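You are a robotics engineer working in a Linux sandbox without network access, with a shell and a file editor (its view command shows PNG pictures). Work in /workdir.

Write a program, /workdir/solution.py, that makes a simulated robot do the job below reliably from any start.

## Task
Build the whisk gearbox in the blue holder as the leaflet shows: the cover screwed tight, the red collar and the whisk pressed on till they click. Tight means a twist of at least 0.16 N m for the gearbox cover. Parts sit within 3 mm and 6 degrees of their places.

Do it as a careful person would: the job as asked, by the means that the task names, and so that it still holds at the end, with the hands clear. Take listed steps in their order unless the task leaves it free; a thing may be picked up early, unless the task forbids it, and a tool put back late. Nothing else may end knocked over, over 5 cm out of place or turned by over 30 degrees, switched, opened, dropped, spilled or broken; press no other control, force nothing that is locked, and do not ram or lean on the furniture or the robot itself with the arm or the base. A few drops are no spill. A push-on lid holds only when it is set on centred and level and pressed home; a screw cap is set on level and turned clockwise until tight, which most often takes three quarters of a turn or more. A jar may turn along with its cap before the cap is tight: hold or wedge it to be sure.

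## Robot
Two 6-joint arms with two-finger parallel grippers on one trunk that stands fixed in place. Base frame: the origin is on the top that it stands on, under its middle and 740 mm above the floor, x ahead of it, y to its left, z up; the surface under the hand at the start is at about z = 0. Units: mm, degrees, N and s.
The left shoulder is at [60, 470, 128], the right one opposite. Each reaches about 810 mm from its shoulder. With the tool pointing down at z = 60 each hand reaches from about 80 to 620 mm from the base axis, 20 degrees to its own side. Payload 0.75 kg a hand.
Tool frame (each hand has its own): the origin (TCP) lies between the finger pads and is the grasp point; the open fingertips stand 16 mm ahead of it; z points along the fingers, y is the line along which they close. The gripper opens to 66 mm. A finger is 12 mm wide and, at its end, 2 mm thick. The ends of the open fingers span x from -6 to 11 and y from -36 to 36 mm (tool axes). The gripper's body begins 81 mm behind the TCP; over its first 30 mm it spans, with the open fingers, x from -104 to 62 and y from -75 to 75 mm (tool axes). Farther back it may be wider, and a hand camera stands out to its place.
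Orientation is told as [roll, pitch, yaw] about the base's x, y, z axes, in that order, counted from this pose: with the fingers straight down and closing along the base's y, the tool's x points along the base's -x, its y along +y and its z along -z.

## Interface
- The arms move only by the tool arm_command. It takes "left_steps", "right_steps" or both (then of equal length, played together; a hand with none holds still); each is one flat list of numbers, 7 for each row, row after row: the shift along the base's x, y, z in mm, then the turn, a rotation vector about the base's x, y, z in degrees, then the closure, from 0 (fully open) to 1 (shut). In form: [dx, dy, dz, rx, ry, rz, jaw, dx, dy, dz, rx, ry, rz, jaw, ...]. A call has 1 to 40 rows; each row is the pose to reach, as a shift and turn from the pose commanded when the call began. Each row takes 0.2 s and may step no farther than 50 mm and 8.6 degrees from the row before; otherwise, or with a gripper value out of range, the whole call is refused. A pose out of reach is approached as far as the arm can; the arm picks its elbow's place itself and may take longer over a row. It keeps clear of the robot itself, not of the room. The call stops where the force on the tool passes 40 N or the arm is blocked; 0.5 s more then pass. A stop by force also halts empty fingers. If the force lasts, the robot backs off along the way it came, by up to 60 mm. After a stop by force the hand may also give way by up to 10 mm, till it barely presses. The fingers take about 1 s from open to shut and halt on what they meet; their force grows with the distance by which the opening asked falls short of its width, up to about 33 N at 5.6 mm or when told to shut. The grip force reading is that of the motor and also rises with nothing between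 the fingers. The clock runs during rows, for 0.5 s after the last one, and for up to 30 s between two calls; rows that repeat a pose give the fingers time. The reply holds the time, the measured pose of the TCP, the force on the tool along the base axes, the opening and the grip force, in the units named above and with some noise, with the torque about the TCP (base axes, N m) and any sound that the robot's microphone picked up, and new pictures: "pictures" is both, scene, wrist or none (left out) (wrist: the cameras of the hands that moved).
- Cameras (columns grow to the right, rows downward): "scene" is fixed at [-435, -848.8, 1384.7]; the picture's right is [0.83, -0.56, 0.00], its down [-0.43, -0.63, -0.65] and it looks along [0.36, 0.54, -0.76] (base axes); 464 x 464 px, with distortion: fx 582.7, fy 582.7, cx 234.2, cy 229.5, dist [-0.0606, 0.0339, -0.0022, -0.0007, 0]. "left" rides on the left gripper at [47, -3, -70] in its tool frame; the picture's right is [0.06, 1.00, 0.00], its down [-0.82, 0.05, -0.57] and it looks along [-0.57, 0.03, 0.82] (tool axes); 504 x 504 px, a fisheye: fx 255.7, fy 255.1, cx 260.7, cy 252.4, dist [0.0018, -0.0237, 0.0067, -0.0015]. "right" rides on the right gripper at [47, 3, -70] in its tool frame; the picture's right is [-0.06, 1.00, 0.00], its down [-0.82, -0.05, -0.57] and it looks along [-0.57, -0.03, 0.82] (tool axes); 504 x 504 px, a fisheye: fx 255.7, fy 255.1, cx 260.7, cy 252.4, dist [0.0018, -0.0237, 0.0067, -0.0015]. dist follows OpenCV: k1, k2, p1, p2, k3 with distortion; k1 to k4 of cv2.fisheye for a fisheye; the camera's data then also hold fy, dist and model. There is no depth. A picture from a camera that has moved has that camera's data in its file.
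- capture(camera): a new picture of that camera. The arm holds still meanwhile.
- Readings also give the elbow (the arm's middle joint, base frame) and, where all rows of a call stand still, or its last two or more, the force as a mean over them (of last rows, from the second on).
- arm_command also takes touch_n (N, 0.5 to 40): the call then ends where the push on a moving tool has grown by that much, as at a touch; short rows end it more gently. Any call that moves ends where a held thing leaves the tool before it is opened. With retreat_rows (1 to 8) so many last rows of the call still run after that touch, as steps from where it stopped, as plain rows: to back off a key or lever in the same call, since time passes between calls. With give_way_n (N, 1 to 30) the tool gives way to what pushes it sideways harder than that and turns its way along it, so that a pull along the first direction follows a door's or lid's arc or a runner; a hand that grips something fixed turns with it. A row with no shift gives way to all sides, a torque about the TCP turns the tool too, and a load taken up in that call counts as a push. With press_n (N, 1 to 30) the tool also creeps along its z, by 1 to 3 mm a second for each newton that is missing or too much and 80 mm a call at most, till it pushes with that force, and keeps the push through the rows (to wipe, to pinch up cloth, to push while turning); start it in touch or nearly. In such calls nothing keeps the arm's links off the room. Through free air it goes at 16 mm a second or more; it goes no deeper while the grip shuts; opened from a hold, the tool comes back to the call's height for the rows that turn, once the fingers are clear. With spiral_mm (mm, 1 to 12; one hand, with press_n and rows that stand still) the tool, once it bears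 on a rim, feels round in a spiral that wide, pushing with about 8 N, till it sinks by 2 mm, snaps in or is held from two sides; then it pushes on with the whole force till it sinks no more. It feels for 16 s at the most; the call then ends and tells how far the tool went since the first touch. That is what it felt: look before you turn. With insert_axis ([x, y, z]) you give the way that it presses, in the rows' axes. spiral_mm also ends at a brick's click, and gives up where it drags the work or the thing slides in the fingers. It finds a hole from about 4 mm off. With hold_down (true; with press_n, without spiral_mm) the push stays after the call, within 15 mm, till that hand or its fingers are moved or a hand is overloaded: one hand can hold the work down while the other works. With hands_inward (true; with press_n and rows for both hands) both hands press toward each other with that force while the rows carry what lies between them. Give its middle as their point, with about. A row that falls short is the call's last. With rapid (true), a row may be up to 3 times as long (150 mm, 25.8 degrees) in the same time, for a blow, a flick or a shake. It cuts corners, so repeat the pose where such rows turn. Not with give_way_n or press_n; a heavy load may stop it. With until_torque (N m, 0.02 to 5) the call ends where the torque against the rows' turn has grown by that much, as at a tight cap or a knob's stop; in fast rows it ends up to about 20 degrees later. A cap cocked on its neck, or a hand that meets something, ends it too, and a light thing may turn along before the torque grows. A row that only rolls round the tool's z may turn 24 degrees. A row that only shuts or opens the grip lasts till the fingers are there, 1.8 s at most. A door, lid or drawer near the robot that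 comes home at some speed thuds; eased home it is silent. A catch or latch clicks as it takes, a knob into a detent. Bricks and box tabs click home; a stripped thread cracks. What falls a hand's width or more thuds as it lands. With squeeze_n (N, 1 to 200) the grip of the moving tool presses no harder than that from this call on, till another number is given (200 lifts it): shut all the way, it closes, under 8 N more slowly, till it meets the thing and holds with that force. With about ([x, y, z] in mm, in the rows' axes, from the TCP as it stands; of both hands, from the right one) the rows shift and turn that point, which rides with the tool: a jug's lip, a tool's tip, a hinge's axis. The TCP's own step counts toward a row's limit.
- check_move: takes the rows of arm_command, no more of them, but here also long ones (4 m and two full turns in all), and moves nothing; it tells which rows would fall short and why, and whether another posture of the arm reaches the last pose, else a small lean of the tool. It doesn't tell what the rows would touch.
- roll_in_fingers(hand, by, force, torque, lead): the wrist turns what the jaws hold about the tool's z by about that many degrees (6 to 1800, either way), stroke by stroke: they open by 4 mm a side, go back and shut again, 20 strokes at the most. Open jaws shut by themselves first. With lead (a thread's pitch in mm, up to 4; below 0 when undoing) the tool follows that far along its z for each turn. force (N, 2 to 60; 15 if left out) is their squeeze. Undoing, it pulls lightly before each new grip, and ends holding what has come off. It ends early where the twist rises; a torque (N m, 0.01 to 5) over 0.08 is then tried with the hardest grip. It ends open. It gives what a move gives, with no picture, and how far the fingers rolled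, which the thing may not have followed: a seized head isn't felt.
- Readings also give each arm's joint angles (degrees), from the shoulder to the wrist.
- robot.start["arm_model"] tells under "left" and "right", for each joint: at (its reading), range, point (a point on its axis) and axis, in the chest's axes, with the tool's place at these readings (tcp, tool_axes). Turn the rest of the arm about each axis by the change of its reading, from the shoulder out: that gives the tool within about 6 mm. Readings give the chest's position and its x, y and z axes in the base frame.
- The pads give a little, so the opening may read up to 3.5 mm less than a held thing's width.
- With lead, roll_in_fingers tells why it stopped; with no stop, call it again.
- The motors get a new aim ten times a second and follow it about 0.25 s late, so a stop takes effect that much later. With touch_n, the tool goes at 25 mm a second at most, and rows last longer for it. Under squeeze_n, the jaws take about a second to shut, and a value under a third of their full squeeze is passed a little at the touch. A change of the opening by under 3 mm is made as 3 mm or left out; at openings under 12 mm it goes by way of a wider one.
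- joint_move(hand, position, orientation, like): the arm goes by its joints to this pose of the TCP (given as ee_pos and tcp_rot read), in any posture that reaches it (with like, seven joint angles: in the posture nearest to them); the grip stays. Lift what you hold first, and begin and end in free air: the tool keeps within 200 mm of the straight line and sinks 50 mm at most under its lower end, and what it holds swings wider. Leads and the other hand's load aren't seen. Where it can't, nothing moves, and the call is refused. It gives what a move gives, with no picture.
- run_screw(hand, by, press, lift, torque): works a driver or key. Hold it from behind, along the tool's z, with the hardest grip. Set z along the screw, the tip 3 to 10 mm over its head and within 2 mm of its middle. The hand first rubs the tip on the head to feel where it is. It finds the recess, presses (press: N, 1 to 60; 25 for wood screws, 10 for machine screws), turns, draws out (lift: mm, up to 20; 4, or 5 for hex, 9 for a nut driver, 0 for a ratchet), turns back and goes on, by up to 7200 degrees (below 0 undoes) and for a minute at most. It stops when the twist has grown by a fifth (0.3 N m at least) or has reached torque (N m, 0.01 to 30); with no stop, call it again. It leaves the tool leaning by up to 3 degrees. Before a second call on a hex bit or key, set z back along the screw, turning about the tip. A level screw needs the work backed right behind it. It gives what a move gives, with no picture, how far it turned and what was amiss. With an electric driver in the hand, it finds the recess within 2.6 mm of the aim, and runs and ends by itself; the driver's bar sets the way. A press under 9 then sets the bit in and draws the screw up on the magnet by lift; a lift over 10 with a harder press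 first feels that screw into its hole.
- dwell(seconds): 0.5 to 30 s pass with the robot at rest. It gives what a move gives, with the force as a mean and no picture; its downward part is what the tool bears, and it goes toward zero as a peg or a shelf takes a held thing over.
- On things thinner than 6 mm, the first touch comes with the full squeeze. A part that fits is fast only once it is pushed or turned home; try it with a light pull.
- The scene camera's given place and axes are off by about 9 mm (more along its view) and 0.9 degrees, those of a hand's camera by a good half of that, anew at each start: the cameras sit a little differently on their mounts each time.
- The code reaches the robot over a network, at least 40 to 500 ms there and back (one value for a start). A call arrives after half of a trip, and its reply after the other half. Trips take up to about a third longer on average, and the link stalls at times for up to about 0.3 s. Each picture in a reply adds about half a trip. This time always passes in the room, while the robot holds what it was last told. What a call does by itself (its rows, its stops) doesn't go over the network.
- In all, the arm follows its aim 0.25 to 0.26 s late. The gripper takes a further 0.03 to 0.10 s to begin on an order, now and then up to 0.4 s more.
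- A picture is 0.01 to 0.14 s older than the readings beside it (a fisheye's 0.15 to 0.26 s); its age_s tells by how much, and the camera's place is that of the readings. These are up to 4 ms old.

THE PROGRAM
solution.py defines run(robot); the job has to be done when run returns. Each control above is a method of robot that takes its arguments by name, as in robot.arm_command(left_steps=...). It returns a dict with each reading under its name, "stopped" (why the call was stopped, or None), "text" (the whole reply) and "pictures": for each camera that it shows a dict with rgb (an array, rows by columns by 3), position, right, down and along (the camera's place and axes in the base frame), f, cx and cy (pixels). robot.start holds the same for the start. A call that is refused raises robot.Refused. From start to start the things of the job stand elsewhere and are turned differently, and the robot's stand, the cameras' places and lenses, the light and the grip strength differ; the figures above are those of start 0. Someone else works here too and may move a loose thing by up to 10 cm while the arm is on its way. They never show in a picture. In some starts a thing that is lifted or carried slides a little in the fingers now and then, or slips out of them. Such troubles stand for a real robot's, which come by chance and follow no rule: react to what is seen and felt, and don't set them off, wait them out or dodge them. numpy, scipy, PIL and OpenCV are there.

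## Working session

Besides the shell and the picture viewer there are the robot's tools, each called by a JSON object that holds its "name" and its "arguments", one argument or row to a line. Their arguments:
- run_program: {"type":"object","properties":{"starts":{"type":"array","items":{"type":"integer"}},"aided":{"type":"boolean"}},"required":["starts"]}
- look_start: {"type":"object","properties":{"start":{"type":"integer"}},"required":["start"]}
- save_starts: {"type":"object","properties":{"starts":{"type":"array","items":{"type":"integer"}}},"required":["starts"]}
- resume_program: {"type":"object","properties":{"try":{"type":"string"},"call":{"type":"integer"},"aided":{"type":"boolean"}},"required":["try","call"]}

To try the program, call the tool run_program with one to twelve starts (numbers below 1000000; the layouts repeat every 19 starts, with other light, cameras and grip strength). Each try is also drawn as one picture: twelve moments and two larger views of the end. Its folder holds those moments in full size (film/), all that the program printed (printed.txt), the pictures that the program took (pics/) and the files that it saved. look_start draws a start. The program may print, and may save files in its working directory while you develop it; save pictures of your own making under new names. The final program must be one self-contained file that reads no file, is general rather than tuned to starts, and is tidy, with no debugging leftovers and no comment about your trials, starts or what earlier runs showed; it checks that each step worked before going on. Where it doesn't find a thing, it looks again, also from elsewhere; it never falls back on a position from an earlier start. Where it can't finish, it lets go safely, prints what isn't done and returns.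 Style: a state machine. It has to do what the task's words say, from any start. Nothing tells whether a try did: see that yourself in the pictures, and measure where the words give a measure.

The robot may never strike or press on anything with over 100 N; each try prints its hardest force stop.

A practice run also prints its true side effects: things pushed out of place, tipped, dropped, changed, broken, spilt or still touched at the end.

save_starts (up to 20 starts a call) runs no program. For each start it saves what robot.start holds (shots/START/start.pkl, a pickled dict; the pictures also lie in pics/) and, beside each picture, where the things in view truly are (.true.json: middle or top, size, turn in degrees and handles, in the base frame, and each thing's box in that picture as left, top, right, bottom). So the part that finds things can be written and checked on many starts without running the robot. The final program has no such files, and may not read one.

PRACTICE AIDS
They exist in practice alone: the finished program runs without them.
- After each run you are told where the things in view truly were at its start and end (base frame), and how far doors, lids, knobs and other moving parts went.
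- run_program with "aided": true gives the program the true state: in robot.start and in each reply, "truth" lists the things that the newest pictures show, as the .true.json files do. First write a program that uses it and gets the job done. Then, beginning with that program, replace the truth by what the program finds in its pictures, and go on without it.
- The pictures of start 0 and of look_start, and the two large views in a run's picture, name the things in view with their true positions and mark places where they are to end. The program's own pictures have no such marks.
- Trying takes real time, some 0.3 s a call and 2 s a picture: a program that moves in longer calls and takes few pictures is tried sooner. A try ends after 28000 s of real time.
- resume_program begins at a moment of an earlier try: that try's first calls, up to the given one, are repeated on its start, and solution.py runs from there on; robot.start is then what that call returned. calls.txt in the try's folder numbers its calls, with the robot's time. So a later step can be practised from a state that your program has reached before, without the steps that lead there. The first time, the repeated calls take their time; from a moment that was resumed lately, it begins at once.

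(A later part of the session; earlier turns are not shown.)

```bash
cd /workdir; cat src/50_parts.py; cat dev/trace.py dev/hook.py dev/y1.py dev/sm.py dev/build.sh dev/replay.py dev/tr.py dev/show.py
```

```text
# ---------------------------------------------------------------- parts

def silhouette(eye, centre, radius, low, high, colour, count=12):
    """The two sides of an upright cylinder, as seen from the eye."""
    spread = np.arccos(min(1.0, radius / length((eye - centre)[:2]))) / RAD
    feet = {side: centre + radius * towards(heading(eye - centre) + side * spread) for side in (1, -1)}
    return Edges.join(*(Edges.line(*(foot + np.outer([low, high][::side], Z)), colour, count, 1) for side, foot in feet.items()))


def pin_outlines(eye, pins):
    """The outlines of the deck's pins, as seen from the eye."""
    outlines = []
    for pin in pins:
        foot, cap = Edges.circle(1.9, 16, ANY, 12, pin), Edges.circle(1.7, 25, ANY, 12, pin)
        outlines += [foot[foot.wall_seen(eye) > 0], cap[cap.wall_seen(eye) < 0.1]]
        outlines += [silhouette(eye, pin, 1.9, 15.5, 25, ANY, 6)] if length((eye - pin)[:2]) > 15 else []
    return Edges.join(*outlines)


def by_pins(view, pose, span):
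    """The deck's pose, turned by up to span degrees so that its x points to a pin."""
    eye, angles = pose.inverse()(view.pose.p), np.arange(-span, span, 1.0)
    scores = [view.contrast(pin_outlines(eye, Holder.PINS @ turn(angle * Z).T).placed(pose), np.zeros((1, 3)))[0] for angle in angles]
    return spun(pose, angles[np.convolve(scores, np.hanning(9), 'same').argmax()])


class Shape:
    """A round part that stands with its foot at z = 0.

    drums: radius and top of its stacked cylinders; face: inner and outer radius, height and shade of its main face;
    rings: circles that show all round; rims: circles that show only where the wall below them is hidden;
    feet: the same, where the wall above them shows; rough: circles too ragged to measure by;
    walls: radius, bottom, top and colour of sides that show against the bench; pins: where pins stand on it.
    """

    def __init__(self, drums, face, rings=(), rims=(), feet=(), rough=(), walls=(), pins=(), blur=0.6):
        self.drums, self.face, self.walls, self.pins, self.blur = drums, face, walls, pins, blur
        self.rings, self.rims, self.feet, self.rough = ([Edges.circle(*circle) for circle in group]
                                                        for group in (rings, rims, feet, rough))
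        self.radius, self.height = max(radius for radius, _ in drums), drums[-1][1]

    def groups(self, pose, eye, rough):
        """The edges that show from the eye, feature by feature."""
        eye = pose.inverse()(eye)
        groups = self.rings + [rim[rim.wall_seen(eye) < 0.03] for rim in self.rims]
        groups += [foot[foot.wall_seen(eye) > 0.03] for foot in self.feet] + (self.rough if rough else [])
        groups += [pin_outlines(eye, self.pins)] if len(self.pins) else []
        for radius, low, high, colour in self.walls:
            groups += [silhouette(eye, np.zeros(3), radius, low, high, colour)] * bool(length(eye[:2]) > 2 * radius)
        for radius, top in self.drums:
            groups = [edges[(length(edges.points[:, :2]) < radius + 0.5)
                            | ~behind_cylinder(edges.points, eye, np.zeros(3), radius + 1, top)] for edges in groups]
        return [edges.placed(pose) for edges in groups if len(edges)]

    def hull(self, pose):
        feet = [0.0] + [top for _, top in self.drums]
        return pose(np.vstack([Edges.circle(radius + 1, z, ANY, 16).points
                               for (radius, top), foot in zip(self.drums, feet) for z in (foot, top)]))

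    def obstacles(self, pose):
        return [Obstacle(pose, pose.p[2] + top, radius=radius) for radius, top in self.drums]

    def resting(self, place, direction, heights):
        """The pose in which it rests at the place; heights gives what lies below."""
        return Pose(place, turn(direction * Z)).at_height(heights(place))

    def likeness(self, rgb):
        """How like the main face these colours are, from 0 to 1."""
        red, green, blue = np.moveaxis(np.log(rgb + 8), -1, 0)
        shade = np.array(self.face[3])
        spread = 0.13 + 0.3 * length(shade[:2])
        return np.exp(-0.5 * (((red - green - shade[0]) ** 2 + (blue - green - shade[1]) ** 2) / spread ** 2
                              + ((green - shade[2]) / 0.45) ** 2))

    def candidates(self, views, heights, obstacles):
        """Poses in which the part may stand, going by its main face alone."""
        inner, outer, height, _ = self.face
        above = Map(views, height + 3, 1.5 if outer < 20 else 2.5)
        radius = length(above.offsets(outer))
        score = above.mean(self.likeness(above.rgb), (radius >= inner) & (radius <= outer - 0.6))
        score *= above.along(Edges.circle(outer, 0, ANY))
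        poses = [self.resting(place, 0, heights) for place in above.peaks(score, 24, outer)]
        return [pose for pose in poses if obstacles.clearances(self.hull(pose + 4 * Z)).min() > -4.5][:8]

    def colouring(self, view, pose):
        """How well the main face's colour shows at this pose, from 0 to 1."""
        inner, outer, height, _ = self.face
        pixels = view.project(pose(Edges.circle((inner + outer) / 2, height, ANY, 24).points))
        return np.sort(self.likeness(view.colours(pixels[None])[0]) * view.is_clear(pixels))[8:].mean()

    def presence(self, view, pose):
        """How well the part's edges and colour show at this pose, from 0 to 1."""
        shares = [view.contrast(edges, np.zeros((1, 3)))[0] for edges in self.groups(pose, view.pose.p, True)]
        return float(np.sqrt(self.colouring(view, pose)) * np.prod(np.maximum(shares, 0.02)) ** (1 / len(shares)))

    def refit(self, view, pose, heights, span):
        """The pose within about span of this one in which the part rests in the view."""
        return self.locate(view, pose, (span, span, 0.1))[0]

    def locate(self, view, pose, spans, frame=None):
        """Finds the part near the pose; gives its pose and the share of its edges that fit.

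        spans: how far it may be shifted along the frame's axes and, if there are six, turned about them.
        It is searched for along the first two, and then measured along all.
        """
        frame = frame or Pose(pose.p)
        grids = np.meshgrid(*(0.5 * np.arange(-int(2 * span), int(2 * span) + 1) for span in spans[:2]))
        offsets = np.stack([grid.ravel() for grid in grids], 1) @ frame.R.T[:2]
        scores = sum(view.contrast(edges, offsets) for edges in self.groups(pose, view.pose.p, True))
        offset = offsets[(scores - 1e-4 * length(offsets)).argmax()]
        pose, frame, view = pose + offset, frame + offset, view.blurred(self.blur)
        local, stiffness, change = frame.inverse() @ pose, np.diag(np.minimum(spans, 3.0) ** -2), np.zeros(6)
        for reach in (4, 3, 2, 2):
            edges = view.visible(Edges.join(*self.groups(pose, view.pose.p, False)))
            if len(edges) < 10:
                return pose, 0.0
            distance, slope, found = view.match(edges, reach, 4)
            slope = np.c_[slope @ frame.R, np.cross(edges.points - frame.p, slope) @ frame.R * RAD][:, :len(spans)]
            weight = edge_weights(distance, found, reach)
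            change[:len(spans)] += np.linalg.solve(stiffness + slope.T @ (slope * weight[:, None]),
                                                   slope.T @ (weight * distance) - stiffness @ change[:len(spans)])
            pose = frame @ Pose(change[:3], turn(change[3:])) @ local
        return pose, float((found & (np.abs(distance) < 0.8)).mean())


class Rod(Shape):
    """A slim round part that may lie on its side; its z runs from its tip.

    PROFILE: places along it and its radii there; BALANCE: the place where its weight acts;
    SIDES: radius, start, end, colour and number of points of the stretches whose sides show;
    STEPS: radius, place, colour and number of points of their ends; SLACK: how far a rough fit may be off along it.
    """

    PROFILE = BALANCE = SIDES = STEPS = SLACK = None

    def radii(self, along):
        return np.interp(along, *self.PROFILE)

    def hull(self, pose):
        return pose(np.vstack([Edges.circle(radius + 1, z, ANY, 8).points for z, radius in self.PROFILE.T]))

    def obstacles(self, pose):
        along = np.arange(0, self.height - 3, 6.0)
        return [Obstacle(Pose(point), point[2] + radius, radius=radius + 1)
                for point, radius in zip(pose(np.outer(along, Z)), self.radii(along + 3))]

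    def resting(self, place, direction, heights):
        """The pose in which it lies with its balance point over the place."""
        along = np.arange(0.5, self.height, 1.0)
        under = heights(place * (1 - Z) + np.outer(along - self.BALANCE, towards(direction))) + np.minimum(self.radii(along), 20.7)
        rises = np.arange(-14, 14.1, 0.25)
        balance = (under - np.outer(np.sin(rises * RAD), along - self.BALANCE)).max(1)
        axes = turn(direction * Z) @ turn((90 - rises[balance.argmin()]) * Y)
        return Pose([place[0], place[1], balance.min()], axes) + -self.BALANCE * axes[:, 2]

    def groups(self, pose, eye, rough):
        eye = pose.inverse()(eye)
        groups = [silhouette(eye, np.zeros(3), *side) for side in self.SIDES]
        for radius, z, colour, count in self.STEPS:
            angles = heading(eye) + np.linspace(-55, 55, count)
            groups.append(Edges(radius * towards(angles) + z * Z, towards(angles + 90), colour))
        return [edges.placed(pose) for edges in groups]

    def climb(self, views, pose, heights, step):
        """The lying pose near this one in which it shows best."""
        def rate(guess):
            return sum(self.presence(view, self.resting(guess, guess[2], heights)) for view in views)

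        best, swing = np.r_[pose(self.BALANCE * Z)[:2], heading(pose.R[:, 2])], 140 / self.height * Z
        score = rate(best)
        while step > 0.4:
            along, across = towards([best[2], best[2] + 90])
            ways = np.array([2 * along, across, swing - 0.8 * across, swing + 0.5 * across])
            guesses = best + step * np.vstack([ways, -ways])
            scores = [rate(guess) for guess in guesses]
            if max(scores) > score + 1e-3:
                best, score = guesses[np.argmax(scores)], max(scores)
            else:
                step /= 2
        return self.resting(best, best[2], heights)

    def refit(self, view, pose, heights, span):
        if is_upright(pose):
            return self.locate(view, pose, (min(span, 6), min(span, 6), 0.5))[0]
        pose = self.climb([view], pose, heights, span / 4)
        frame = Pose(pose(0.3 * self.height * Z), pose.R @ turn(-90 * Y))
        return self.locate(view, pose, (self.SLACK, 2, 1, 0.01, 1, 2), frame)[0]


class FallenPinion(Rod):
    """The pinion on its side: a brass head on a steel shaft."""

    PROFILE, BALANCE, SLACK = np.array([[0, 9, 9, 18], [2.3, 2.3, 6.3, 6.3]]), 12.0, 2
    SIDES = ((2.2, 0, 8.5, ANY, 6), (6.3, 9, 18, RED, 6))
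    STEPS = ((1.5, 0, ANY, 3), (6.0, 9, RED, 8), (6.0, 18, -RED, 8))

    def __init__(self):
        super().__init__([(2.5, 9), (6.3, 18)], (0, 7, 13.5, (0.2, -0.55, 5.1)))

    def near(self, view, head, heights):
        """The pose in which it shows best with its head near the line of sight through this point."""
        sight = head - view.pose.p
        place = head + sight * (heights(head) + 6 - head[2]) / sight[2]
        guesses = [self.resting(place - 1.5 * towards(direction), direction, heights) for direction in range(0, 360, 15)]
        return max((self.locate(view, guess, (4, 4, 0.1))[0] for guess in guesses), key=functools.partial(self.presence, view))

    def colouring(self, view, pose):
        head, shaft = (view.colours(view.project(pose(np.outer(np.arange(*span), Z)))[None]) for span in ((11, 17), (1, 6)))
        return self.likeness(head).mean() * (1 - np.maximum(greenness(shaft), self.likeness(shaft)).mean())


class Whisk(Rod):
    """The whisk, from the tip of the shank to the top of the balloon."""

    PROFILE = np.array([[0, 11, 11, 16, 16, 55, 55, 75, 95, 105, 114, 123, 131, 137, 139],
                        [2.4, 2.4, 5.0, 5.0, 6.85, 6.85, 4, 9.5, 17.5, 20.5, 21.5, 19.5, 14.5, 7, 1]])
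    BALANCE, SLACK = 65.0, 18
    SIDES = ((2.4, 1, 11, ANY, 8), (5.0, 11, 16, ANY, 4), (6.85, 17, 48, ANY, 14))
    STEPS = ((1.9, 0, ANY, 5), (5.0, 11, ANY, 9), (6.4, 16, ANY, 11), (4.2, 55, ANY, 7))

    def __init__(self):
        super().__init__([(6.85, 55), (21.5, 139)], None)
        along = np.arange(60, 136, 4.0)
        wires = np.array([self.radii(along)[:, None] * towards(angle) + along[:, None] * Z for angle in range(0, 360, 36)])
        self.wires = Edges(wires.reshape(-1, 3), unit(np.gradient(wires, axis=1)).reshape(-1, 3), ANY)

    def candidates(self, views, heights, obstacles):
        """Poses in which it may lie, going by the run of its wires."""
        above, directions = Map(views, 20, 2.0), np.arange(0, 360, 8)
        above.seen *= [obstacles.distances(row * (1 - Z)).min(0) > 4 for row in above.points]
        wires = self.wires[self.wires.points[:, 0] > -1]
        scores = np.array([above.along(wires.placed(self.resting(np.zeros(3), direction, lambda points: 0)))
                           for direction in directions])
        poses = []
        for place in above.peaks(scores.max(0), 4, 25):
            direction = directions[scores[:, (above.points == place).all(-1)].argmax()]
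            poses += [self.resting(place, direction, heights), self.resting(place + 80 * towards(direction), direction + 180, heights)]
        return poses

    def presence(self, view, pose):
        """How well the wires and the handle show at this pose, from 0 to 1."""
        if not hasattr(view, 'grain'):
            view.grain = view.showing(cv2.GaussianBlur(grain(view.smooth), (0, 0), 1.2))
        shares = []
        for edges in (self.wires.placed(pose), Edges.join(*self.groups(pose, view.pose.p, True)[:3])):
            pixels = view.project(edges.points)
            clear = view.is_clear(pixels)
            tangents = (view.project(edges.points + 0.05 * edges.tangents) - pixels)[:, ::-1]
            shares.append(dot(view.grain.colours(pixels[None])[0], grain_weights(tangents)) @ clear / max(clear.sum(), 0.6 * len(clear)))
        axis = view.project(pose(np.outer(np.arange(2, 55, 3), Z)))
        return 0.6 * shares[0] + 0.4 * shares[1] - 0.3 * greenness(view.colours(axis[None])).mean()
import time, types
def _key(o): return '%.2f_%.1f_%.1f' % (o['clock'], o['left_ee_pos'][0], o['right_ee_pos'][0])
class _P(pickle.Pickler):
    def persistent_id(s, o):
        if isinstance(o, Logged): return ('robot',)
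        if isinstance(o, Part): return ('part', PARTS.index(o))
        if isinstance(o, type) and globals().get(o.__name__) is o: return ('class', o.__name__)
        if isinstance(o, types.MethodType) and isinstance(o.__self__, Build): return ('method', o.__name__)
class _U(pickle.Unpickler):
    def persistent_load(s, k):
        return s.robot if k[0] == 'robot' else PARTS[k[1]] if k[0] == 'part' else globals()[k[1]] if k[0] == 'class' else k[1]
def load_state(path, robot):
    u = _U(open(path, 'rb')); u.robot = robot; return u.load()
def said(a): return ' | '.join(l for l in a.reply['text'].split('\n') if not l.startswith(('stops so', 'left_', 'right_', 'chest', 'right joints allow', 'left joints', 'right joints', 'clock', 'truth')))[:300]
def truth_of(robot, name, near):
    c = [t for t in robot.truth if t['name'] == name]
    if not c: return None
    return min(c, key=lambda t: length(np.array(t['centre'][:2]) - near[:2]))
SEEN = []
def tell(b, robot, name):
    a = b.arm; s = f'{robot.n:4d} t{robot.last["clock"]:6.1f} {name:10s}'; seen = ' '.join(SEEN); SEEN.clear()
    if name in ('next_step', 'complete'): return
    if b.thing is None or name in ('search', 'survey', 'finish'):
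        return note(s, [(t.part.name[:7], t.pose.p.round().astype(int).tolist()) for t in b.bench.loose] if name in ('search', 'survey') else '')
    part = b.bench.built[-1].part if name in ('screw', 'press', 'reach_top', 'reach_cover') else b.part
    s += f' {part.name[:12]:12s} {a.side[0]} op{a.opening:5.1f} F{a.reading("force")}'
    if name in ('approach', 'close_in', 'grasp', 'put_down', 'carry', 'reach_top', 'reach_cover'): s += f' lean{np.degrees(np.arccos(-a.tool.R[2, 2])):.0f}'
    if name in ('approach', 'close_in', 'put_down'): s += f' at{b.thing.pose.p}' + ('' if is_upright(b.thing.pose) else f' lying{heading(b.thing.pose.R[:, 2]):.0f}')
    if name == 'grasp': s += f' held{b.held.p}' + ('' if b.direct else ' INDIRECT')
    if name in ('carry', 'aim', 'land', 'push_in', 'lift_again'):
        s += f' miss{b.miss()} held{b.held.p} tilt{np.degrees(np.arccos(min(1, (a.tool @ b.held).R[2, 2]))):.1f}'
    if name == 'screw': s += f' turned{b.turned}'
    t = truth_of(robot, part.name, a.tool.p) if robot.truth else None
    if t: s += f' TRUE{[int(c) for c in t["centre"]]} z{int(t["foot_top_z"][0])} tilt{t["tilt"]} yaw{int(t["yaw"])}'
    note(s, seen, said(a) if name in ('land', 'press', 'screw', 'push_in') else '')
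def _spy_on(cls, name, show):
    plain = getattr(cls, name)
    def spied(self, *a, **k):
        o = plain(self, *a, **k); SEEN.append(show(o, self, *a)); return o
    setattr(cls, name, spied)
_spy_on(Bench, 'confirm', lambda o, s, t, v, *a: f'presence{t.shape.presence(v, t.pose):.2f}')
_spy_on(Bench, 'sight_built', lambda o, s, t, v: f'{t.part.name[:4]}{s.holder.pose.R.T @ (o[0].p - t.pose.p)}fit{o[1]:.2f}')
_spy_on(Bench, 'showing', lambda o, *a: f'showing{o:.2f}')
def run(robot):
    robot = Logged(robot); os.makedirs('/tmp/states', exist_ok=True)
    if robot.start['clock'] > 0:
        off = lambda f: np.abs((np.array(os.path.basename(f)[:-4].split('_'), float) - np.array(_key(robot.start).split('_'), float)) * [10, 1, 1]).sum()
        path = min(glob.glob('/tmp/states/*.pkl'), key=off); assert off(path) < 1.5, 'no state saved here'
        name, b = load_state(path, robot); state = getattr(b, name)
    else:
        b = Build(robot); state = b.survey
    b = globals().get('on_start', lambda b: b)(b)
    while state:
        name = state.__name__
        for path in (f'/tmp/states/{_key(robot.last)}.pkl', f'state_{robot.n}.pkl'):
            if robot.n and not os.path.exists(path):
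                with open(path, 'wb') as f: _P(f).dump((name, b))
        t0 = time.process_time()
        try:
            state = state(); tell(b, robot, name)
        except (Trouble, robot.Refused) as trouble:
            note(robot.n, 'TROUBLE in', name, trouble, *SEEN); SEEN.clear()
            try: state = b.recover(trouble)
            except Exception: note(traceback.format_exc()); return
        except Exception: note(traceback.format_exc()); return
        if time.process_time() - t0 > 8: note('     cpu', round(time.process_time() - t0))
        if globals().get('stop_at', lambda b, s: False)(b, state): return note('stopped as planned', robot.n)
_follow = Arm.follow
def _traced_follow(self, poses, *a, **k):
    _follow(self, poses, *a, **k); self.last_error = poses[-1].gap(self.tool)
    with open('moves.txt', 'a') as f: print(self.robot.n, self.side[0], len(poses), 'goal', poses[-1].p, 'err', self.last_error, 'F', self.reading('force'), 'op', self.opening, 'q', self.joints, {k: v for k, v in k.items() if k in ('push', 'contact')} or '', said(self)[:80], file=f)
Arm.follow = _traced_follow

# ================= development hooks
import sys, os, pickle, glob, json, traceback
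np.set_printoptions(precision=1, suppress=True, linewidth=200)
OUT = open('out.txt', 'w', buffering=1)
def note(*a): print(*a, file=OUT)
class Logged:
    def __init__(s, robot):
        s.r = robot; s.start = robot.start; s.Refused = robot.Refused; s.n = 0; s.f = open('log.pkl', 'wb'); s.truth = {}; s.last = robot.start
        s.dump(('start', {}, robot.start))
    def dump(s, x): pickle.dump(x, s.f); s.f.flush()
    def __getattr__(s, name):
        fn = getattr(s.r, name)
        def call(**k):
            try: o = fn(**k)
            except s.Refused as e:
                s.n += 1; s.dump((name, k, {'refused': str(e)})); note('REFUSED', name, e); raise
            s.n += 1; s.dump((name, k, o))
            if 'clock' in o and 'left_ee_pos' in o: s.last = o
            if o.get('truth'): s.truth = o['truth']
            return o
        return call
def start_number(): return int(os.path.basename(os.getcwd()).split('start')[1].split('_')[0])
def layout_truth():
    T = {}
    for f in sorted(glob.glob(f'/workdir/shots/{start_number() % 19}/pics/*.true.json')):
        for t in json.load(open(f))['things']:
            if all(length(np.array(t['centre']) - u['centre']) > 5 for u in T.get(t['name'], [])): T.setdefault(t['name'], []).append(t)
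    return T
def on_start(b):
    return b
"compact story of each try of a run: per part the states, as letters"
import sys,glob,re
for d in sorted(glob.glob(f'/workdir/runs/{sys.argv[1]}*'),key=lambda d:int(d.split('start')[1].split('_')[0])):
    out=[];cur=None;cpu=0
    for l in open(d+'/out.txt'):
        w=l.split()
        if not w: continue
        if w[0]=='cpu': cpu+=int(w[1]); continue
        if 'TROUBLE' in l: out.append(f'[{w[0]} {w[3]}: {" ".join(w[4:])[:34]}]'); continue
        if 'Error' in l: out.append('!!'+l.strip()[:80]); continue
        m=re.match(r'\s*(\d+) t\s*([\d.]+) (\w+)\s*(\S+ \S+)?',l)
        if not m: continue
        n,t,s,p=m.groups()
        if s=='approach' and p!=cur: cur=p; out.append(f' {p.split()[0][:2]}{p.split()[1][:2]}@{n}:')
        if s=='release': cur=None
        out.append({'approach':'','close_in':'','push_in':'i','grasp':'g','carry':'','aim':'','land':'L','lift_again':'^','release':'.','search':'S','put_down':'P','back_off':'b','screw':'s','reach_cover':'R','reach_top':'T','press':'p','survey':'','finish':'F'}.get(s,s))
    print(d.split('/')[-1],''.join(out)[:int(sys.argv[2]) if len(sys.argv)>2 else 700],'cpu',cpu)
#!/bin/bash
# build.sh [extra dev files...] : src/*.py + hooks + extras -> solution.py
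cd /workdir; python - "$@" <<'PY'
import sys,glob
parts=[open(f).read().strip('\n') for f in sorted(glob.glob('src/*.py'))]
if len(sys.argv)>1: parts+=[open('dev/'+f+'.py').read().strip('\n') for f in ['hook']+sys.argv[1:]]
open('solution.py','w').write('\n\n\n'.join(parts)+'\n')
PY
python -m py_compile solution.py && wc -l solution.py
from load import *
import load, io, contextlib
G=load.__dict__
class Done(BaseException): pass
class Fake:
    class Refused(Exception): pass
    def __init__(s,L,i=0,stop=None): s.L=L; s.start=L[0][2]; s.n=i; s.stop=stop or len(L)-1; s.truth={}; s.last=L[i][2]
    def __getattr__(s,name):
        if name.startswith('__'): raise AttributeError(name)
        def call(**k):
            s.n+=1
            if s.n>s.stop: raise Done()
            n,_,o=s.L[s.n]
            if n!=name: print('diverged at',s.n,n,name); raise Done()
            if 'refused' in o: raise s.Refused(o['refused'])
            if o.get('truth'): s.truth=o['truth']
            if 'left_ee_pos' in o: s.last=o
            return o
        return call
os.makedirs('/tmp/rp',exist_ok=True); _c=os.getcwd(); os.chdir('/tmp/rp')
for _f in ('hook','trace'): exec(compile(open(f'/workdir/dev/{_f}.py').read(),_f,'exec'),G)
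os.chdir(_c); G['note']=print; np.set_printoptions(precision=1)
VIEWS={}
_look=Arm.look
def _spy(self,*a,**k):
    v=_look(self,*a,**k); VIEWS[self.robot.n]=v; return v
Arm.look=_spy
def restore(run,n,stop=None):
    "the Build at call n of the run, on a fake robot; and its next state"
    R=Fake(readlog(run),n,stop); name,b=G['load_state'](f'/workdir/runs/{run}/state_{n}.pkl',R); return b,getattr(b,name)
def play(run,n,stop=None,states=99,quiet=False):
    b,state=restore(run,n,stop)
    try:
        for _ in range(states):
            name=state.__name__; state=state()
            if not quiet: G['tell'](b,b.robot,name)
            if not state: break
    except Done: pass
    except Trouble as t: print('trouble',t)
    return b
def zoom(v,p,half=60,sc=4,pts=(),flip=True):
    im=draw(v,pts,sc=sc,r=14); c=np.clip(v.project(np.asarray(p,float)).astype(int),half,504-half)
    im=im[(c[1]-half)*sc:(c[1]+half)*sc,(c[0]-half)*sc:(c[0]+half)*sc]; return np.ascontiguousarray(im[::-1,::-1] if flip else im)
"tr.py RUN first last name... : truth of named things per call, when it changes"
import sys; sys.path.insert(0,'/workdir/dev')
from load import *
L=readlog(sys.argv[1]); last={}
for n in range(int(sys.argv[2]),min(len(L),int(sys.argv[3])+1)):
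    o=L[n][2]; s=''
    for name in sys.argv[4:]:
        c=[t for t in o.get('truth') or [] if name in t['name'] and 'tray' not in t['name'] and 'block' not in t['name']]
        d=' '.join(f"{[int(x) for x in t['centre']]}z{int(t['foot_top_z'][0])} t{t['tilt']} y{int(t['yaw'])}" for t in c)
        if c and d!=last.get(name): s+=f' {name}:{d}'; last[name]=d
    if s: print(n,s)
"show.py RUN n1 n2 ... : the wrist pictures of these calls side by side (upside down), with truth of a named thing"
import sys; sys.path.insert(0,'/workdir/dev')
from load import *
from PIL import Image
L=readlog(sys.argv[1]); ims=[]
for n in map(int,sys.argv[2:]):
    for h,p in (L[n][2].get('pictures') or {}).items():
        im=np.ascontiguousarray(p['rgb'][20:440,60:460]); cv2.putText(im,f'{n} {h}',(5,15),0,.5,(255,255,0)); ims.append(im)
while len(ims)>4 and len(ims)%4: ims.append(ims[0]*0)
Image.fromarray(np.vstack([np.hstack(ims[i:i+4]) for i in range(0,len(ims),4)])).save('/workdir/v/a.png')
```

```bash
cd /workdir; ls -la runs/032_start10 | head -20; du -sh runs/032_start10; df -h /workdir /tmp | cat; for s in 2 4 6 7 8 11 12 13 14 15 17 10; do stat -c '%y %n' runs/032_start$s/printed.txt; done
```

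```text
total 3549948
drwxr-xr-x  4 agent agent     131072 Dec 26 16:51 .
drwxr-xr-x 70 agent agent       4096 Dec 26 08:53 ..
-rw-r--r--  1 agent agent     161144 Jan  1  1970 calls.txt
drwxr-xr-x  2 agent agent       4096 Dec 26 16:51 film
-rw-r--r--  1 agent agent    1194451 Jan  1  1970 film.png
-rw-r--r--  1 agent agent 1610409524 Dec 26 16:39 log.pkl
-rw-r--r--  1 agent agent     399171 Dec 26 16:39 moves.txt
-rw-r--r--  1 agent agent     740558 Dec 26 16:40 out.txt
drwxr-xr-x  2 agent agent     139264 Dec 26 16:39 pics
-rw-r--r--  1 agent agent        405 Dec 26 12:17 printed.txt
-rw-r--r--  1 agent agent     104482 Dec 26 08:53 solution.py
-rw-r--r--  1 agent agent     852899 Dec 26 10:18 state_1000.pkl
-rw-r--r--  1 agent agent     852939 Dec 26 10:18 state_1002.pkl
-rw-r--r--  1 agent agent      90453 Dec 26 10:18 state_1003.pkl
-rw-r--r--  1 agent agent     852890 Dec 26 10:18 state_1005.pkl
-rw-r--r--  1 agent agent      90233 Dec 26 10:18 state_1007.pkl
-rw-r--r--  1 agent agent     853125 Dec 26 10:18 state_1009.pkl
-rw-r--r--  1 agent agent     831868 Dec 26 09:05 state_101.pkl
-rw-r--r--  1 agent agent     853160 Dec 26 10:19 state_1011.pkl
4.2G	runs/032_start10
Filesystem      Size  Used Avail Use% Mounted on
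/dev/vda        252G   18G   64G  22% /
/dev/vda        252G   18G   64G  22% /
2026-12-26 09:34:37.381542647 +0000 runs/032_start2/printed.txt
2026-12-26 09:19:16.633498629 +0000 runs/032_start4/printed.txt
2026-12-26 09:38:17.281553160 +0000 runs/032_start6/printed.txt
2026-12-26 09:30:57.269532124 +0000 runs/032_start7/printed.txt
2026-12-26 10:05:30.473631236 +0000 runs/032_start8/printed.txt
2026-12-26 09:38:49.877554718 +0000 runs/032_start11/printed.txt
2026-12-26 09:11:46.985477133 +0000 runs/032_start12/printed.txt
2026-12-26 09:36:40.787256851 +0000 runs/032_start13/printed.txt
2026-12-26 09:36:47.949548889 +0000 runs/032_start14/printed.txt
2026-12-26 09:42:03.809563989 +0000 runs/032_start15/printed.txt
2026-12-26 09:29:55.601529176 +0000 runs/032_start17/printed.txt
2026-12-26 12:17:33.946010028 +0000 runs/032_start10/printed.txt
```

```bash
cd /workdir; python dev/sm.py 032 900; head -75 runs/032_start10/out.txt | cut -c1-220
```

```text
032_start2  brpi@22:gL. whpl@37:gL. whpl@51:gL. whpl@65:gL. yebe@86:gL. pide@101:gL. blpl@120:bgL. blpl@136:gL. blpl@151:SgL. spge@175:gL. brbu@192:gL^L^L. spbe@223:gL. geco@239:gL.Rssssssss noco@301:gL.Tp wiwh@327:gL^L^L^Li.TpF cpu 48
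032_start4  wiwh@22:gP brpi@35:[43 grasp: something is in the way of the han]bSg[60 put_down: the brass pinion had to be set dow]bgL. whpl@78:gL. whpl@92:gL. whpl@107:gL. yebe@124:bSgL. pide@144:gL. blpl@162:gL. blpl@176:gL. blpl@195:bS[204 approach: no hand can take the black planet ]bSbS[216 approach: no hand can take the black planet ]bSbSbS[236 approach: no hand can take the black planet ]bSbS[248 approach: no hand can take the black planet ]bSbS[260 approach: no hand can take the black planet ]bS[265 approach: no hand can take the black planet ]bSbS[281 approach: no hand can take the black planet ]bS[284 approach: no hand can take the black planet ]bS[289 approach: no hand can take the black planet ]F cpu 55
032_start6  brpi@24:gL. whpl@42:gL. whpl@58:gL. whpl@72:gL. yebe@92:gL^[100 aim: the yellow bell gear has tilted in]bPgL. pide@124:gL^L. blpl@146:gL. blpl@162:gL. blpl@177:gL. spge@194:gL. brbu@211:gL. spbe@227:gL. geco@247:gL.Rsssssss noco@304:gL.Tp wiwh@327:gLi.[369 reach_top: an arm finds no way home]b[396 reach_top: an arm finds no way home]b[419 reach_top: an arm finds no way home]b[450 reach_top: no arm can get there]b[475 reach_top: an arm finds no way home]b[503 reach_top: an arm finds no way home]b[534 reach_top: no arm can get there]b[546 reach_top: an arm finds no way home]b[571 reach_top: an arm finds no way home]F cpu 128
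032_start7  brpi@24:gL. whpl@37:bgL. whpl@54:gL. whpl@65:SgL. yebe@85:gL. pide@99:gL. blpl@117:gL. blpl@133:gL^L. blpl@154:gL. spge@172:g^L. brbu@200:gL. spbe@216:gL. geco@235:gL.Rsssssss noco@297:gL.Tp wiwh@323:gLi.TpF cpu 47
032_start8  brpi@22:gL. whpl@35:gL. whpl@51:gL. whpl@66:gL^^L. yebe@90:gL. pide@104:gL. blpl@118:gL. blpl@136:gL. blpl@153:g^^L. spge@179:gL. brbu@196:g^L. spbe@214:gL. geco@231:gL^L^L^L^L[257 lift_again: the gearbox cover does not go on]bPbSbSbSbSbSbSb[352 search: the gearbox cover is nowhere to be]bSb[397 search: the gearbox cover is nowhere to be]bSbSbSbSbSbSb[473 search: the gearbox cover is nowhere to be]bSbSbSbS[519 approach: no hand can take the gearbox cover]bSbSbSbS[591 approach: no hand can take the gearbox cover]bSbSbSbSbS[677 approach: no hand can take the gearbox cover]bS[682 approach: no hand can take the gearbox cover]b[737 search: the gearbox cover is nowhere to be]F cpu 417
032_start10  brpi@24:bSbbSbbSbbSbbSbbSbbSbbSbbSbbSbbSbbSbbSbbSbbSbbSbbSbbSbbSbbSbbSbbSbbSbbSbbSbbSbbSbbSbbSbbSbbSbbSbbSbbSbbSbbSbbSbbSbbSbbSbbSbbSbbSbbSbbS[455 grasp: the fingers shut to 0 mm on the br]bSbbSbbSbbSbbSbbSbbSbbSbbSbbSbbSbbSbbSbbSbbSbbSbbSbbSbbSbbSbbSbbSbbSbbSbbSbbSbbSbbSbbSbbSbbSbbSbbSbbSbbSbbSbbSbbSbbSbbSbbSbbSbbSbbS[870 grasp: the fingers shut to 0 mm on the br]bSbbSbbSbbSbbSbbSbbSbbSbbSbbSbbSbbSbbSbbSbbSbbSbbSbbSbbSbbSbbSbbSbbSbbSbbSbbSbbSbbSbbSbbSbbSbbSbbSbbSbbSbbSbbSbbSbbSbbSbbSbbSbbSbbSbbSbbSbbSbbSbbSbbSbbSbbSbbSbbSbbSbbSbbSbbSbbSbbSbbSbbSbbSbbSbbSbbSbbSbbSbbSbbSbbSbbSbbSbbSbbSbbSbbSbbSbbSbbSbbSbbSbbSbbSbbSbbSbbSbbSbbSbbSbbSbbSbbSbbSbbSbbSbbSbbSbbSbbSbbSbbSbbSbbS[1807 grasp: the fingers shut to 0 mm on the br]bS[1834 grasp: something is in the way of the han]bS[1856 grasp: something is in the way of the han]bS[1875 grasp: something is in the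 way of the han]bSbSbbSbbSbbSbSbbSbbSbb cpu 155
032_start11  wiwh@24:gP brpi@42:gL. whpl@59:gL. whpl@73:gL. whpl@87:gL. yebe@104:gL. pide@119:bSgL. blpl@143:gL. blpl@157:gL. blpl@172:gL. spge@191:gL. brbu@210:gL^[222 aim: the brass bush has tilted in the f]bPbS[244 approach: no hand can take the brass bush]bSbS[264 approach: no hand can take the brass bush]bSb[320 search: the brass bush is nowhere to be se]bS[323 approach: no hand can take the brass bush]b[368 search: the brass bush is nowhere to be se]b[413 search: the brass bush is nowhere to be se]b[459 search: the brass bush is nowhere to be se]bSb[522 search: the brass bush is nowhere to be se]F cpu 350
032_start12  brpi@24:gL[35 release: the brass pinion is not in its pla]bS[55 grasp: the fingers shut to 0 mm on the br]bS[71 approach: no hand can take the brass pinion]bSbS[93 grasp: something is in the way of the han]bSbSbS[126 grasp: the fingers shut to 0 mm on the br]bS[132 approach: no hand can take the brass pinion]bSbS[173 approach: no hand can take the brass pinion]bS[185 grasp: the fingers shut to 0 mm on the br]bS[198 grasp: something is in the way of the han]F cpu 145
032_start13  brpi@24:g^L. whpl@40:gL. whpl@55:gL. whpl@69:gL. yebe@86:gL. pide@101:gL. blpl@118:gL. blpl@135:bgL. blpl@150:Sg^L^L. spge@175:gL. brbu@190:gL^L. spbe@207:gL. geco@228:gL.Rsssssss noco@284:gL.Tp[303 approach: no hand can take the wire whisk]b wiwh@304:S[306 approach: no hand can take the wire whisk]bS[311 approach: no hand can take the wire whisk]bSgLi.T[342 press: the wire whisk is not in its place]b wiwh@343:SbSbSbS[369 approach: no hand can take the wire whisk]bS[372 approach: no hand can take the wire whisk]bS[377 approach: no hand can take the wire whisk]bS[384 approach: no hand can take the wire whisk]bSbS[396 approach: no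 hand can take the wire whisk]F cpu 86
032_start14  brpi@30:b[32 approach: no hand can take the brass pinion]bSgL. whpl@49:gL. whpl@64:gL^L^L. whpl@91:gL. yebe@109:gL. pide@127:gL. blpl@146:gL. blpl@160:gL. blpl@178:gL. spge@198:bSgL. brbu@219:gL. spbe@234:gL. geco@251:gL.Rsssssss noco@306:gL.Tp wiwh@333:gL^L^L^L^L[359 lift_again: the wire whisk does not go on]bPgLi.TpF cpu 60
032_start15  brpi@22:g[25 carry: no arm can get there]bP[42 grasp: the fingers shut to 0 mm on the br]bS[51 grasp: the fingers shut to 0 mm on the br]bSgL. whpl@78:[81 grasp: the fingers shut to 0 mm on the wh]bbgL. whpl@106:SgL^L. whpl@134:gL. yebe@153:gL. pide@169:gL. blpl@188:gL. blpl@203:gL. blpl@218:gL. spge@234:gL. brbu@251:gL. spbe@269:gL. geco@291:gL.Rsssssss noco@351:gL.Tp noco@378:S wiwh@386:gL^L^L^L^[408 lift_again: the wire whisk does not go on]bPgLi.[462 reach_top: no arm can get there]b[493 reach_top: no arm can get there]b[524 reach_top: no arm can get there]b[555 reach_top: no arm can get there]b[586 reach_top: no arm can get there]b[617 reach_top: an arm finds no way home]b[648 reach_top: no arm can get there]b[679 reach_top: no arm can get there]F cpu 121
032_start17  brpi@24:gL. whpl@38:gL. whpl@55:gL^L. whpl@76:gL. yebe@90:gL. pide@107:gL. blpl@126:gL. blpl@143:gL. blpl@159:gL. spge@178:gL. brbu@193:gL. spbe@208:gL. geco@225:gL.Rssssssssss noco@296:gL.Tp wiwh@316:gLi.TpF cpu 44
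  20 t  62.3 survey     [('nose co', [373, 211, 4]), ('white p', [249, 195, 4]), ('white p', [240, 257, 4]), ('white p', [230, 321, 4]), ('brass p', [447, 162, 0]), ('yellow ', [243, -198, 4]), ('black p', [311, 202, 4])
     cpu 48
  24 t  88.2 approach   brass pinion l op 30.0 F[-0.5 -0.5  3.4] lean38 at[446.6 162.    0. ] TRUE[461, 227, 6] z-2 tilt90 yaw171 presence0.02 
  25 t  89.9 back_off   brass pinion l op 30.0 F[ 0.4 -0.4  2.9] TRUE[461, 227, 6] z-2 tilt90 yaw171  
  25 t  89.9 approach   brass pinion l op 30.0 F[ 0.4 -0.4  2.9] lean38 at[446.6 162.    0. ] TRUE[461, 227, 6] z-2 tilt90 yaw171  
  27 t  93.8 search     [('nose co', [373, 211, 4]), ('white p', [249, 195, 4]), ('white p', [240, 257, 4]), ('white p', [230, 321, 4]), ('yellow ', [243, -198, 4]), ('black p', [311, 202, 4]), ('gearbox', [348, -287, 4]
  29 t 105.9 approach   brass pinion l op 30.0 F[1.8 0.7 3.4] lean37 at[460.1 235.2  -0. ] TRUE[461, 227, 6] z-2 tilt90 yaw171 presence0.62 
  30 t 107.9 close_in   brass pinion l op 30.0 F[0.4 0.9 2.1] lean37 at[456.8 220.5   6.3] lying75 TRUE[461, 227, 6] z-2 tilt90 yaw171 presence0.61 
  32 t 111.5 back_off   brass pinion l op 30.0 F[ 0.7  0.  -5.7] TRUE[461, 227, 6] z-2 tilt90 yaw171  
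  35 t 124.1 approach   brass pinion l op 30.0 F[-1.   0.4  2.8] lean51 at[456.8 220.5   6.3] lying75 TRUE[461, 227, 6] z-2 tilt90 yaw171 presence0.01 
  37 t 127.5 back_off   brass pinion l op 30.0 F[ 1.6 -0.6 -5. ] TRUE[461, 227, 6] z-2 tilt90 yaw171  
  37 t 127.5 approach   brass pinion l op 30.0 F[ 1.6 -0.6 -5. ] lean51 at[456.8 220.5   6.3] lying75 TRUE[461, 227, 6] z-2 tilt90 yaw171  
  39 t 132.6 search     [('nose co', [373, 211, 4]), ('white p', [249, 195, 4]), ('white p', [240, 257, 4]), ('white p', [230, 321, 4]), ('yellow ', [243, -198, 4]), ('black p', [311, 202, 4]), ('gearbox', [348, -287, 4]
  41 t 144.5 approach   brass pinion l op 30.0 F[ 0.6 -0.3  2.3] lean37 at[458.4 220.7   6.3] lying75 TRUE[461, 227, 6] z-2 tilt90 yaw171 presence0.31 
  42 t 146.1 back_off   brass pinion l op 30.0 F[-1.7 -0.1  2.4] TRUE[461, 227, 6] z-2 tilt90 yaw171  
  45 t 159.2 approach   brass pinion l op 30.0 F[1.  0.1 2.8] lean52 at[458.4 220.7   6.3] lying75 TRUE[461, 227, 6] z-2 tilt90 yaw171 presence0.01 
  47 t 162.6 back_off   brass pinion l op 30.0 F[ 0.6  0.1 -5.8] TRUE[461, 227, 6] z-2 tilt90 yaw171  
  47 t 162.6 approach   brass pinion l op 30.0 F[ 0.6  0.1 -5.8] lean51 at[458.4 220.7   6.3] lying75 TRUE[461, 227, 6] z-2 tilt90 yaw171  
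  49 t 167.7 search     [('nose co', [373, 211, 4]), ('white p', [249, 195, 4]), ('white p', [240, 257, 4]), ('white p', [230, 321, 4]), ('yellow ', [243, -198, 4]), ('black p', [311, 202, 4]), ('gearbox', [348, -287, 4]
  51 t 179.4 approach   brass pinion l op 30.0 F[0.  0.1 2.8] lean37 at[459.1 220.7   6.3] lying75 TRUE[461, 227, 6] z-2 tilt90 yaw171 presence0.49 
  52 t 181.0 back_off   brass pinion l op 30.0 F[ 0.1 -0.1  2.7] TRUE[461, 227, 6] z-2 tilt90 yaw171  
  55 t 194.2 approach   brass pinion l op 30.0 F[1.5 0.3 2.5] lean52 at[459.1 220.7   6.3] lying75 TRUE[461, 227, 6] z-2 tilt90 yaw171 presence0.02 
  57 t 197.7 back_off   brass pinion l op 30.0 F[ 1.2 -1.1 -5.9] TRUE[461, 227, 6] z-2 tilt90 yaw171  
  57 t 197.7 approach   brass pinion l op 30.0 F[ 1.2 -1.1 -5.9] lean51 at[459.1 220.7   6.3] lying75 TRUE[461, 227, 6] z-2 tilt90 yaw171  
  59 t 202.8 search     [('nose co', [373, 211, 4]), ('white p', [249, 195, 4]), ('white p', [240, 257, 4]), ('white p', [230, 321, 4]), ('yellow ', [243, -198, 4]), ('black p', [311, 202, 4]), ('gearbox', [348, -287, 4]
  61 t 214.4 approach   brass pinion l op 30.0 F[-0.6 -0.1  2.5] lean38 at[459.4 220.8   6.3] lying75 TRUE[461, 227, 6] z-2 tilt90 yaw171 presence0.51 
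  62 t 216.0 back_off   brass pinion l op 30.0 F[0.3 0.3 2.8] TRUE[461, 227, 6] z-2 tilt90 yaw171  
  65 t 229.0 approach   brass pinion l op 30.0 F[2.1 0.  2.5] lean51 at[459.4 220.8   6.3] lying75 TRUE[461, 227, 6] z-2 tilt90 yaw171 presence0.02 
  67 t 232.4 back_off   brass pinion l op 30.0 F[ 1.4 -0.6 -6.3] TRUE[461, 227, 6] z-2 tilt90 yaw171  
  67 t 232.4 approach   brass pinion l op 30.0 F[ 1.4 -0.6 -6.3] lean52 at[459.4 220.8   6.3] lying75 TRUE[461, 227, 6] z-2 tilt90 yaw171  
  69 t 237.5 search     [('nose co', [373, 211, 4]), ('white p', [249, 195, 4]), ('white p', [240, 257, 4]), ('white p', [230, 321, 4]), ('yellow ', [243, -198, 4]), ('black p', [311, 202, 4]), ('gearbox', [348, -287, 4]
  71 t 249.3 approach   brass pinion l op 30.0 F[0.4 0.2 3.1] lean38 at[460.1 220.8   6.3] lying75 TRUE[461, 227, 6] z-2 tilt90 yaw171 presence0.54 
  72 t 251.0 back_off   brass pinion l op 30.0 F[ 0.3 -0.3  2.5] TRUE[461, 227, 6] z-2 tilt90 yaw171  
  75 t 263.7 approach   brass pinion l op 30.0 F[ 0.5 -0.3  2.2] lean52 at[460.1 220.8   6.3] lying75 TRUE[461, 227, 6] z-2 tilt90 yaw171 presence0.02 
  77 t 267.1 back_off   brass pinion l op 30.0 F[ 0.9  0.3 -5.9] TRUE[461, 227, 6] z-2 tilt90 yaw171  
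  77 t 267.1 approach   brass pinion l op 30.0 F[ 0.9  0.3 -5.9] lean52 at[460.1 220.8   6.3] lying75 TRUE[461, 227, 6] z-2 tilt90 yaw171  
  79 t 272.2 search     [('nose co', [373, 211, 4]), ('white p', [249, 195, 4]), ('white p', [240, 257, 4]), ('white p', [230, 321, 4]), ('yellow ', [243, -198, 4]), ('black p', [311, 202, 4]), ('gearbox', [348, -287, 4]
  81 t 283.7 approach   brass pinion l op 30.0 F[0.4 0.5 2.8] lean37 at[466.9 234.7  -0. ] TRUE[461, 227, 6] z-2 tilt90 yaw171 presence0.77 
  82 t 285.9 close_in   brass pinion l op 30.0 F[-3.   0.9  2.6] lean38 at[463.2 220.5   6.3] lying90 TRUE[461, 227, 6] z-2 tilt90 yaw171 presence0.43 
  84 t 289.4 back_off   brass pinion l op 30.0 F[ 1.6 -0.4 -5.6] TRUE[461, 227, 6] z-2 tilt90 yaw171  
  86 t 299.1 approach   brass pinion l op 30.0 F[ 1.  -0.2  2.6] lean52 at[463.2 220.5   6.3] lying90 TRUE[461, 227, 6] z-2 tilt90 yaw171 presence0.05 
  88 t 302.5 back_off   brass pinion l op 30.0 F[ 0.7 -0.8 -6.2] TRUE[461, 227, 6] z-2 tilt90 yaw171  
  88 t 302.5 approach   brass pinion l op 30.0 F[ 0.7 -0.8 -6.2] lean52 at[463.2 220.5   6.3] lying90 TRUE[461, 227, 6] z-2 tilt90 yaw171  
  90 t 307.4 search     [('nose co', [373, 211, 4]), ('white p', [249, 195, 4]), ('white p', [240, 257, 4]), ('white p', [230, 321, 4]), ('yellow ', [243, -198, 4]), ('black p', [311, 202, 4]), ('gearbox', [348, -287, 4]
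  92 t 318.6 approach   brass pinion l op 30.0 F[-0.4 -0.5  1.9] lean37 at[463.1 220.3   6.3] lying90 TRUE[461, 227, 6] z-2 tilt90 yaw171 presence0.51 
  93 t 320.2 back_off   brass pinion l op 30.0 F[0.2 0.9 2. ] TRUE[461, 227, 6] z-2 tilt90 yaw171  
  95 t 330.4 approach   brass pinion l op 30.0 F[0.4 0.2 4.5] lean52 at[463.1 220.3   6.3] lying90 TRUE[461, 227, 6] z-2 tilt90 yaw171 presence0.03 
  97 t 333.8 back_off   brass pinion l op 30.0 F[ 2.4 -0.7 -4.3] TRUE[461, 227, 6] z-2 tilt90 yaw171  
  97 t 333.8 approach   brass pinion l op 30.0 F[ 2.4 -0.7 -4.3] lean52 at[463.1 220.3   6.3] lying90 TRUE[461, 227, 6] z-2 tilt90 yaw171  
  99 t 338.7 search     [('nose co', [373, 211, 4]), ('white p', [249, 195, 4]), ('white p', [240, 257, 4]), ('white p', [230, 321, 4]), ('yellow ', [243, -198, 4]), ('black p', [311, 202, 4]), ('gearbox', [348, -287, 4]
 101 t 350.2 approach   brass pinion l op 30.0 F[1.3 0.8 2.9] lean37 at[460.6 220.7   6.3] lying75 TRUE[461, 227, 6] z-2 tilt90 yaw171 presence0.31 
 102 t 351.9 back_off   brass pinion l op 30.0 F[0.  0.9 2.8] TRUE[461, 227, 6] z-2 tilt90 yaw171  
 105 t 364.8 approach   brass pinion l op 30.0 F[ 1.8 -0.4  2.9] lean52 at[460.6 220.7   6.3] lying75 TRUE[461, 227, 6] z-2 tilt90 yaw171 presence0.03 
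 107 t 368.2 back_off   brass pinion l op 30.0 F[ 0.5 -0.5 -5.2] TRUE[461, 227, 6] z-2 tilt90 yaw171  
 107 t 368.2 approach   brass pinion l op 30.0 F[ 0.5 -0.5 -5.2] lean52 at[460.6 220.7   6.3] lying75 TRUE[461, 227, 6] z-2 tilt90 yaw171  
 109 t 373.2 search     [('nose co', [373, 211, 4]), ('white p', [249, 195, 4]), ('white p', [240, 257, 4]), ('white p', [230, 321, 4]), ('yellow ', [243, -198, 4]), ('black p', [311, 202, 4]), ('gearbox', [348, -287, 4]
 111 t 384.1 approach   brass pinion l op 30.0 F[0.9 0.  2.7] lean37 at[463.4 220.2   6.3] lying90 TRUE[461, 227, 6] z-2 tilt90 yaw171 presence0.48 
 112 t 385.8 back_off   brass pinion l op 30.0 F[ 0.2 -0.5  3.1] TRUE[461, 227, 6] z-2 tilt90 yaw171  
 114 t 396.5 approach   brass pinion l op 30.0 F[0.9 0.2 3.8] lean52 at[463.4 220.2   6.3] lying90 TRUE[461, 227, 6] z-2 tilt90 yaw171 presence0.04 
 116 t 399.9 back_off   brass pinion l op 30.0 F[ 0.4 -0.2 -5.7] TRUE[461, 227, 6] z-2 tilt90 yaw171  
 116 t 399.9 approach   brass pinion l op 30.0 F[ 0.4 -0.2 -5.7] lean52 at[463.4 220.2   6.3] lying90 TRUE[461, 227, 6] z-2 tilt90 yaw171  
 118 t 404.7 search     [('nose co', [373, 211, 4]), ('white p', [249, 195, 4]), ('white p', [240, 257, 4]), ('white p', [230, 321, 4]), ('yellow ', [243, -198, 4]), ('black p', [311, 202, 4]), ('gearbox', [348, -287, 4]
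 120 t 414.8 approach   brass pinion l op 30.0 F[ 0.9 -0.2  2.7] lean38 at[460.  220.9   6.3] lying60 TRUE[461, 227, 6] z-2 tilt90 yaw171 presence0.30 
 121 t 416.4 back_off   brass pinion l op 30.0 F[1.1 0.1 3.1] TRUE[461, 227, 6] z-2 tilt90 yaw171  
 124 t 430.6 approach   brass pinion l op 30.0 F[-1.   0.7  3.4] lean53 at[460.  220.9   6.3] lying60 TRUE[461, 227, 6] z-2 tilt90 yaw171 presence0.01 
 126 t 434.0 back_off   brass pinion l op 30.0 F[-6.4  0.2 -1. ] TRUE[461, 227, 6] z-2 tilt90 yaw171  
 126 t 434.0 approach   brass pinion l op 30.0 F[-6.4  0.2 -1. ] lean53 at[460.  220.9   6.3] lying60 TRUE[461, 227, 6] z-2 tilt90 yaw171  
 128 t 440.1 search     [('nose co', [373, 211, 4]), ('white p', [249, 195, 4]), ('white p', [240, 257, 4]), ('white p', [230, 321, 4]), ('yellow ', [243, -198, 4]), ('black p', [311, 202, 4]), ('gearbox', [348, -287, 4]
 130 t 451.4 approach   brass pinion l op 30.0 F[ 1.9 -0.7  2.2] lean38 at[463.7 220.9   6.3] lying90 TRUE[461, 227, 6] z-2 tilt90 yaw171 presence0.39 
 131 t 453.0 back_off   brass pinion l op 30.0 F[ 0.5 -0.6  2. ] TRUE[461, 227, 6] z-2 tilt90 yaw171  
 133 t 462.7 approach   brass pinion l op 30.0 F[1.  0.  3.4] lean52 at[463.7 220.9   6.3] lying90 TRUE[461, 227, 6] z-2 tilt90 yaw171 presence0.05 
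 135 t 466.1 back_off   brass pinion l op 30.0 F[ 0.1 -1.4 -5.6] TRUE[461, 227, 6] z-2 tilt90 yaw171  
 135 t 466.1 approach   brass pinion l op 30.0 F[ 0.1 -1.4 -5.6] lean52 at[463.7 220.9   6.3] lying90 TRUE[461, 227, 6] z-2 tilt90 yaw171  
 137 t 470.9 search     [('nose co', [373, 211, 4]), ('white p', [249, 195, 4]), ('white p', [240, 257, 4]), ('white p', [230, 321, 4]), ('yellow ', [243, -198, 4]), ('black p', [311, 202, 4]), ('gearbox', [348, -287, 4]
 139 t 482.2 approach   brass pinion l op 30.0 F[ 0.3 -0.3  3.5] lean38 at[463.4 220.7   6.3] lying90 TRUE[461, 227, 6] z-2 tilt90 yaw171 presence0.50 
```

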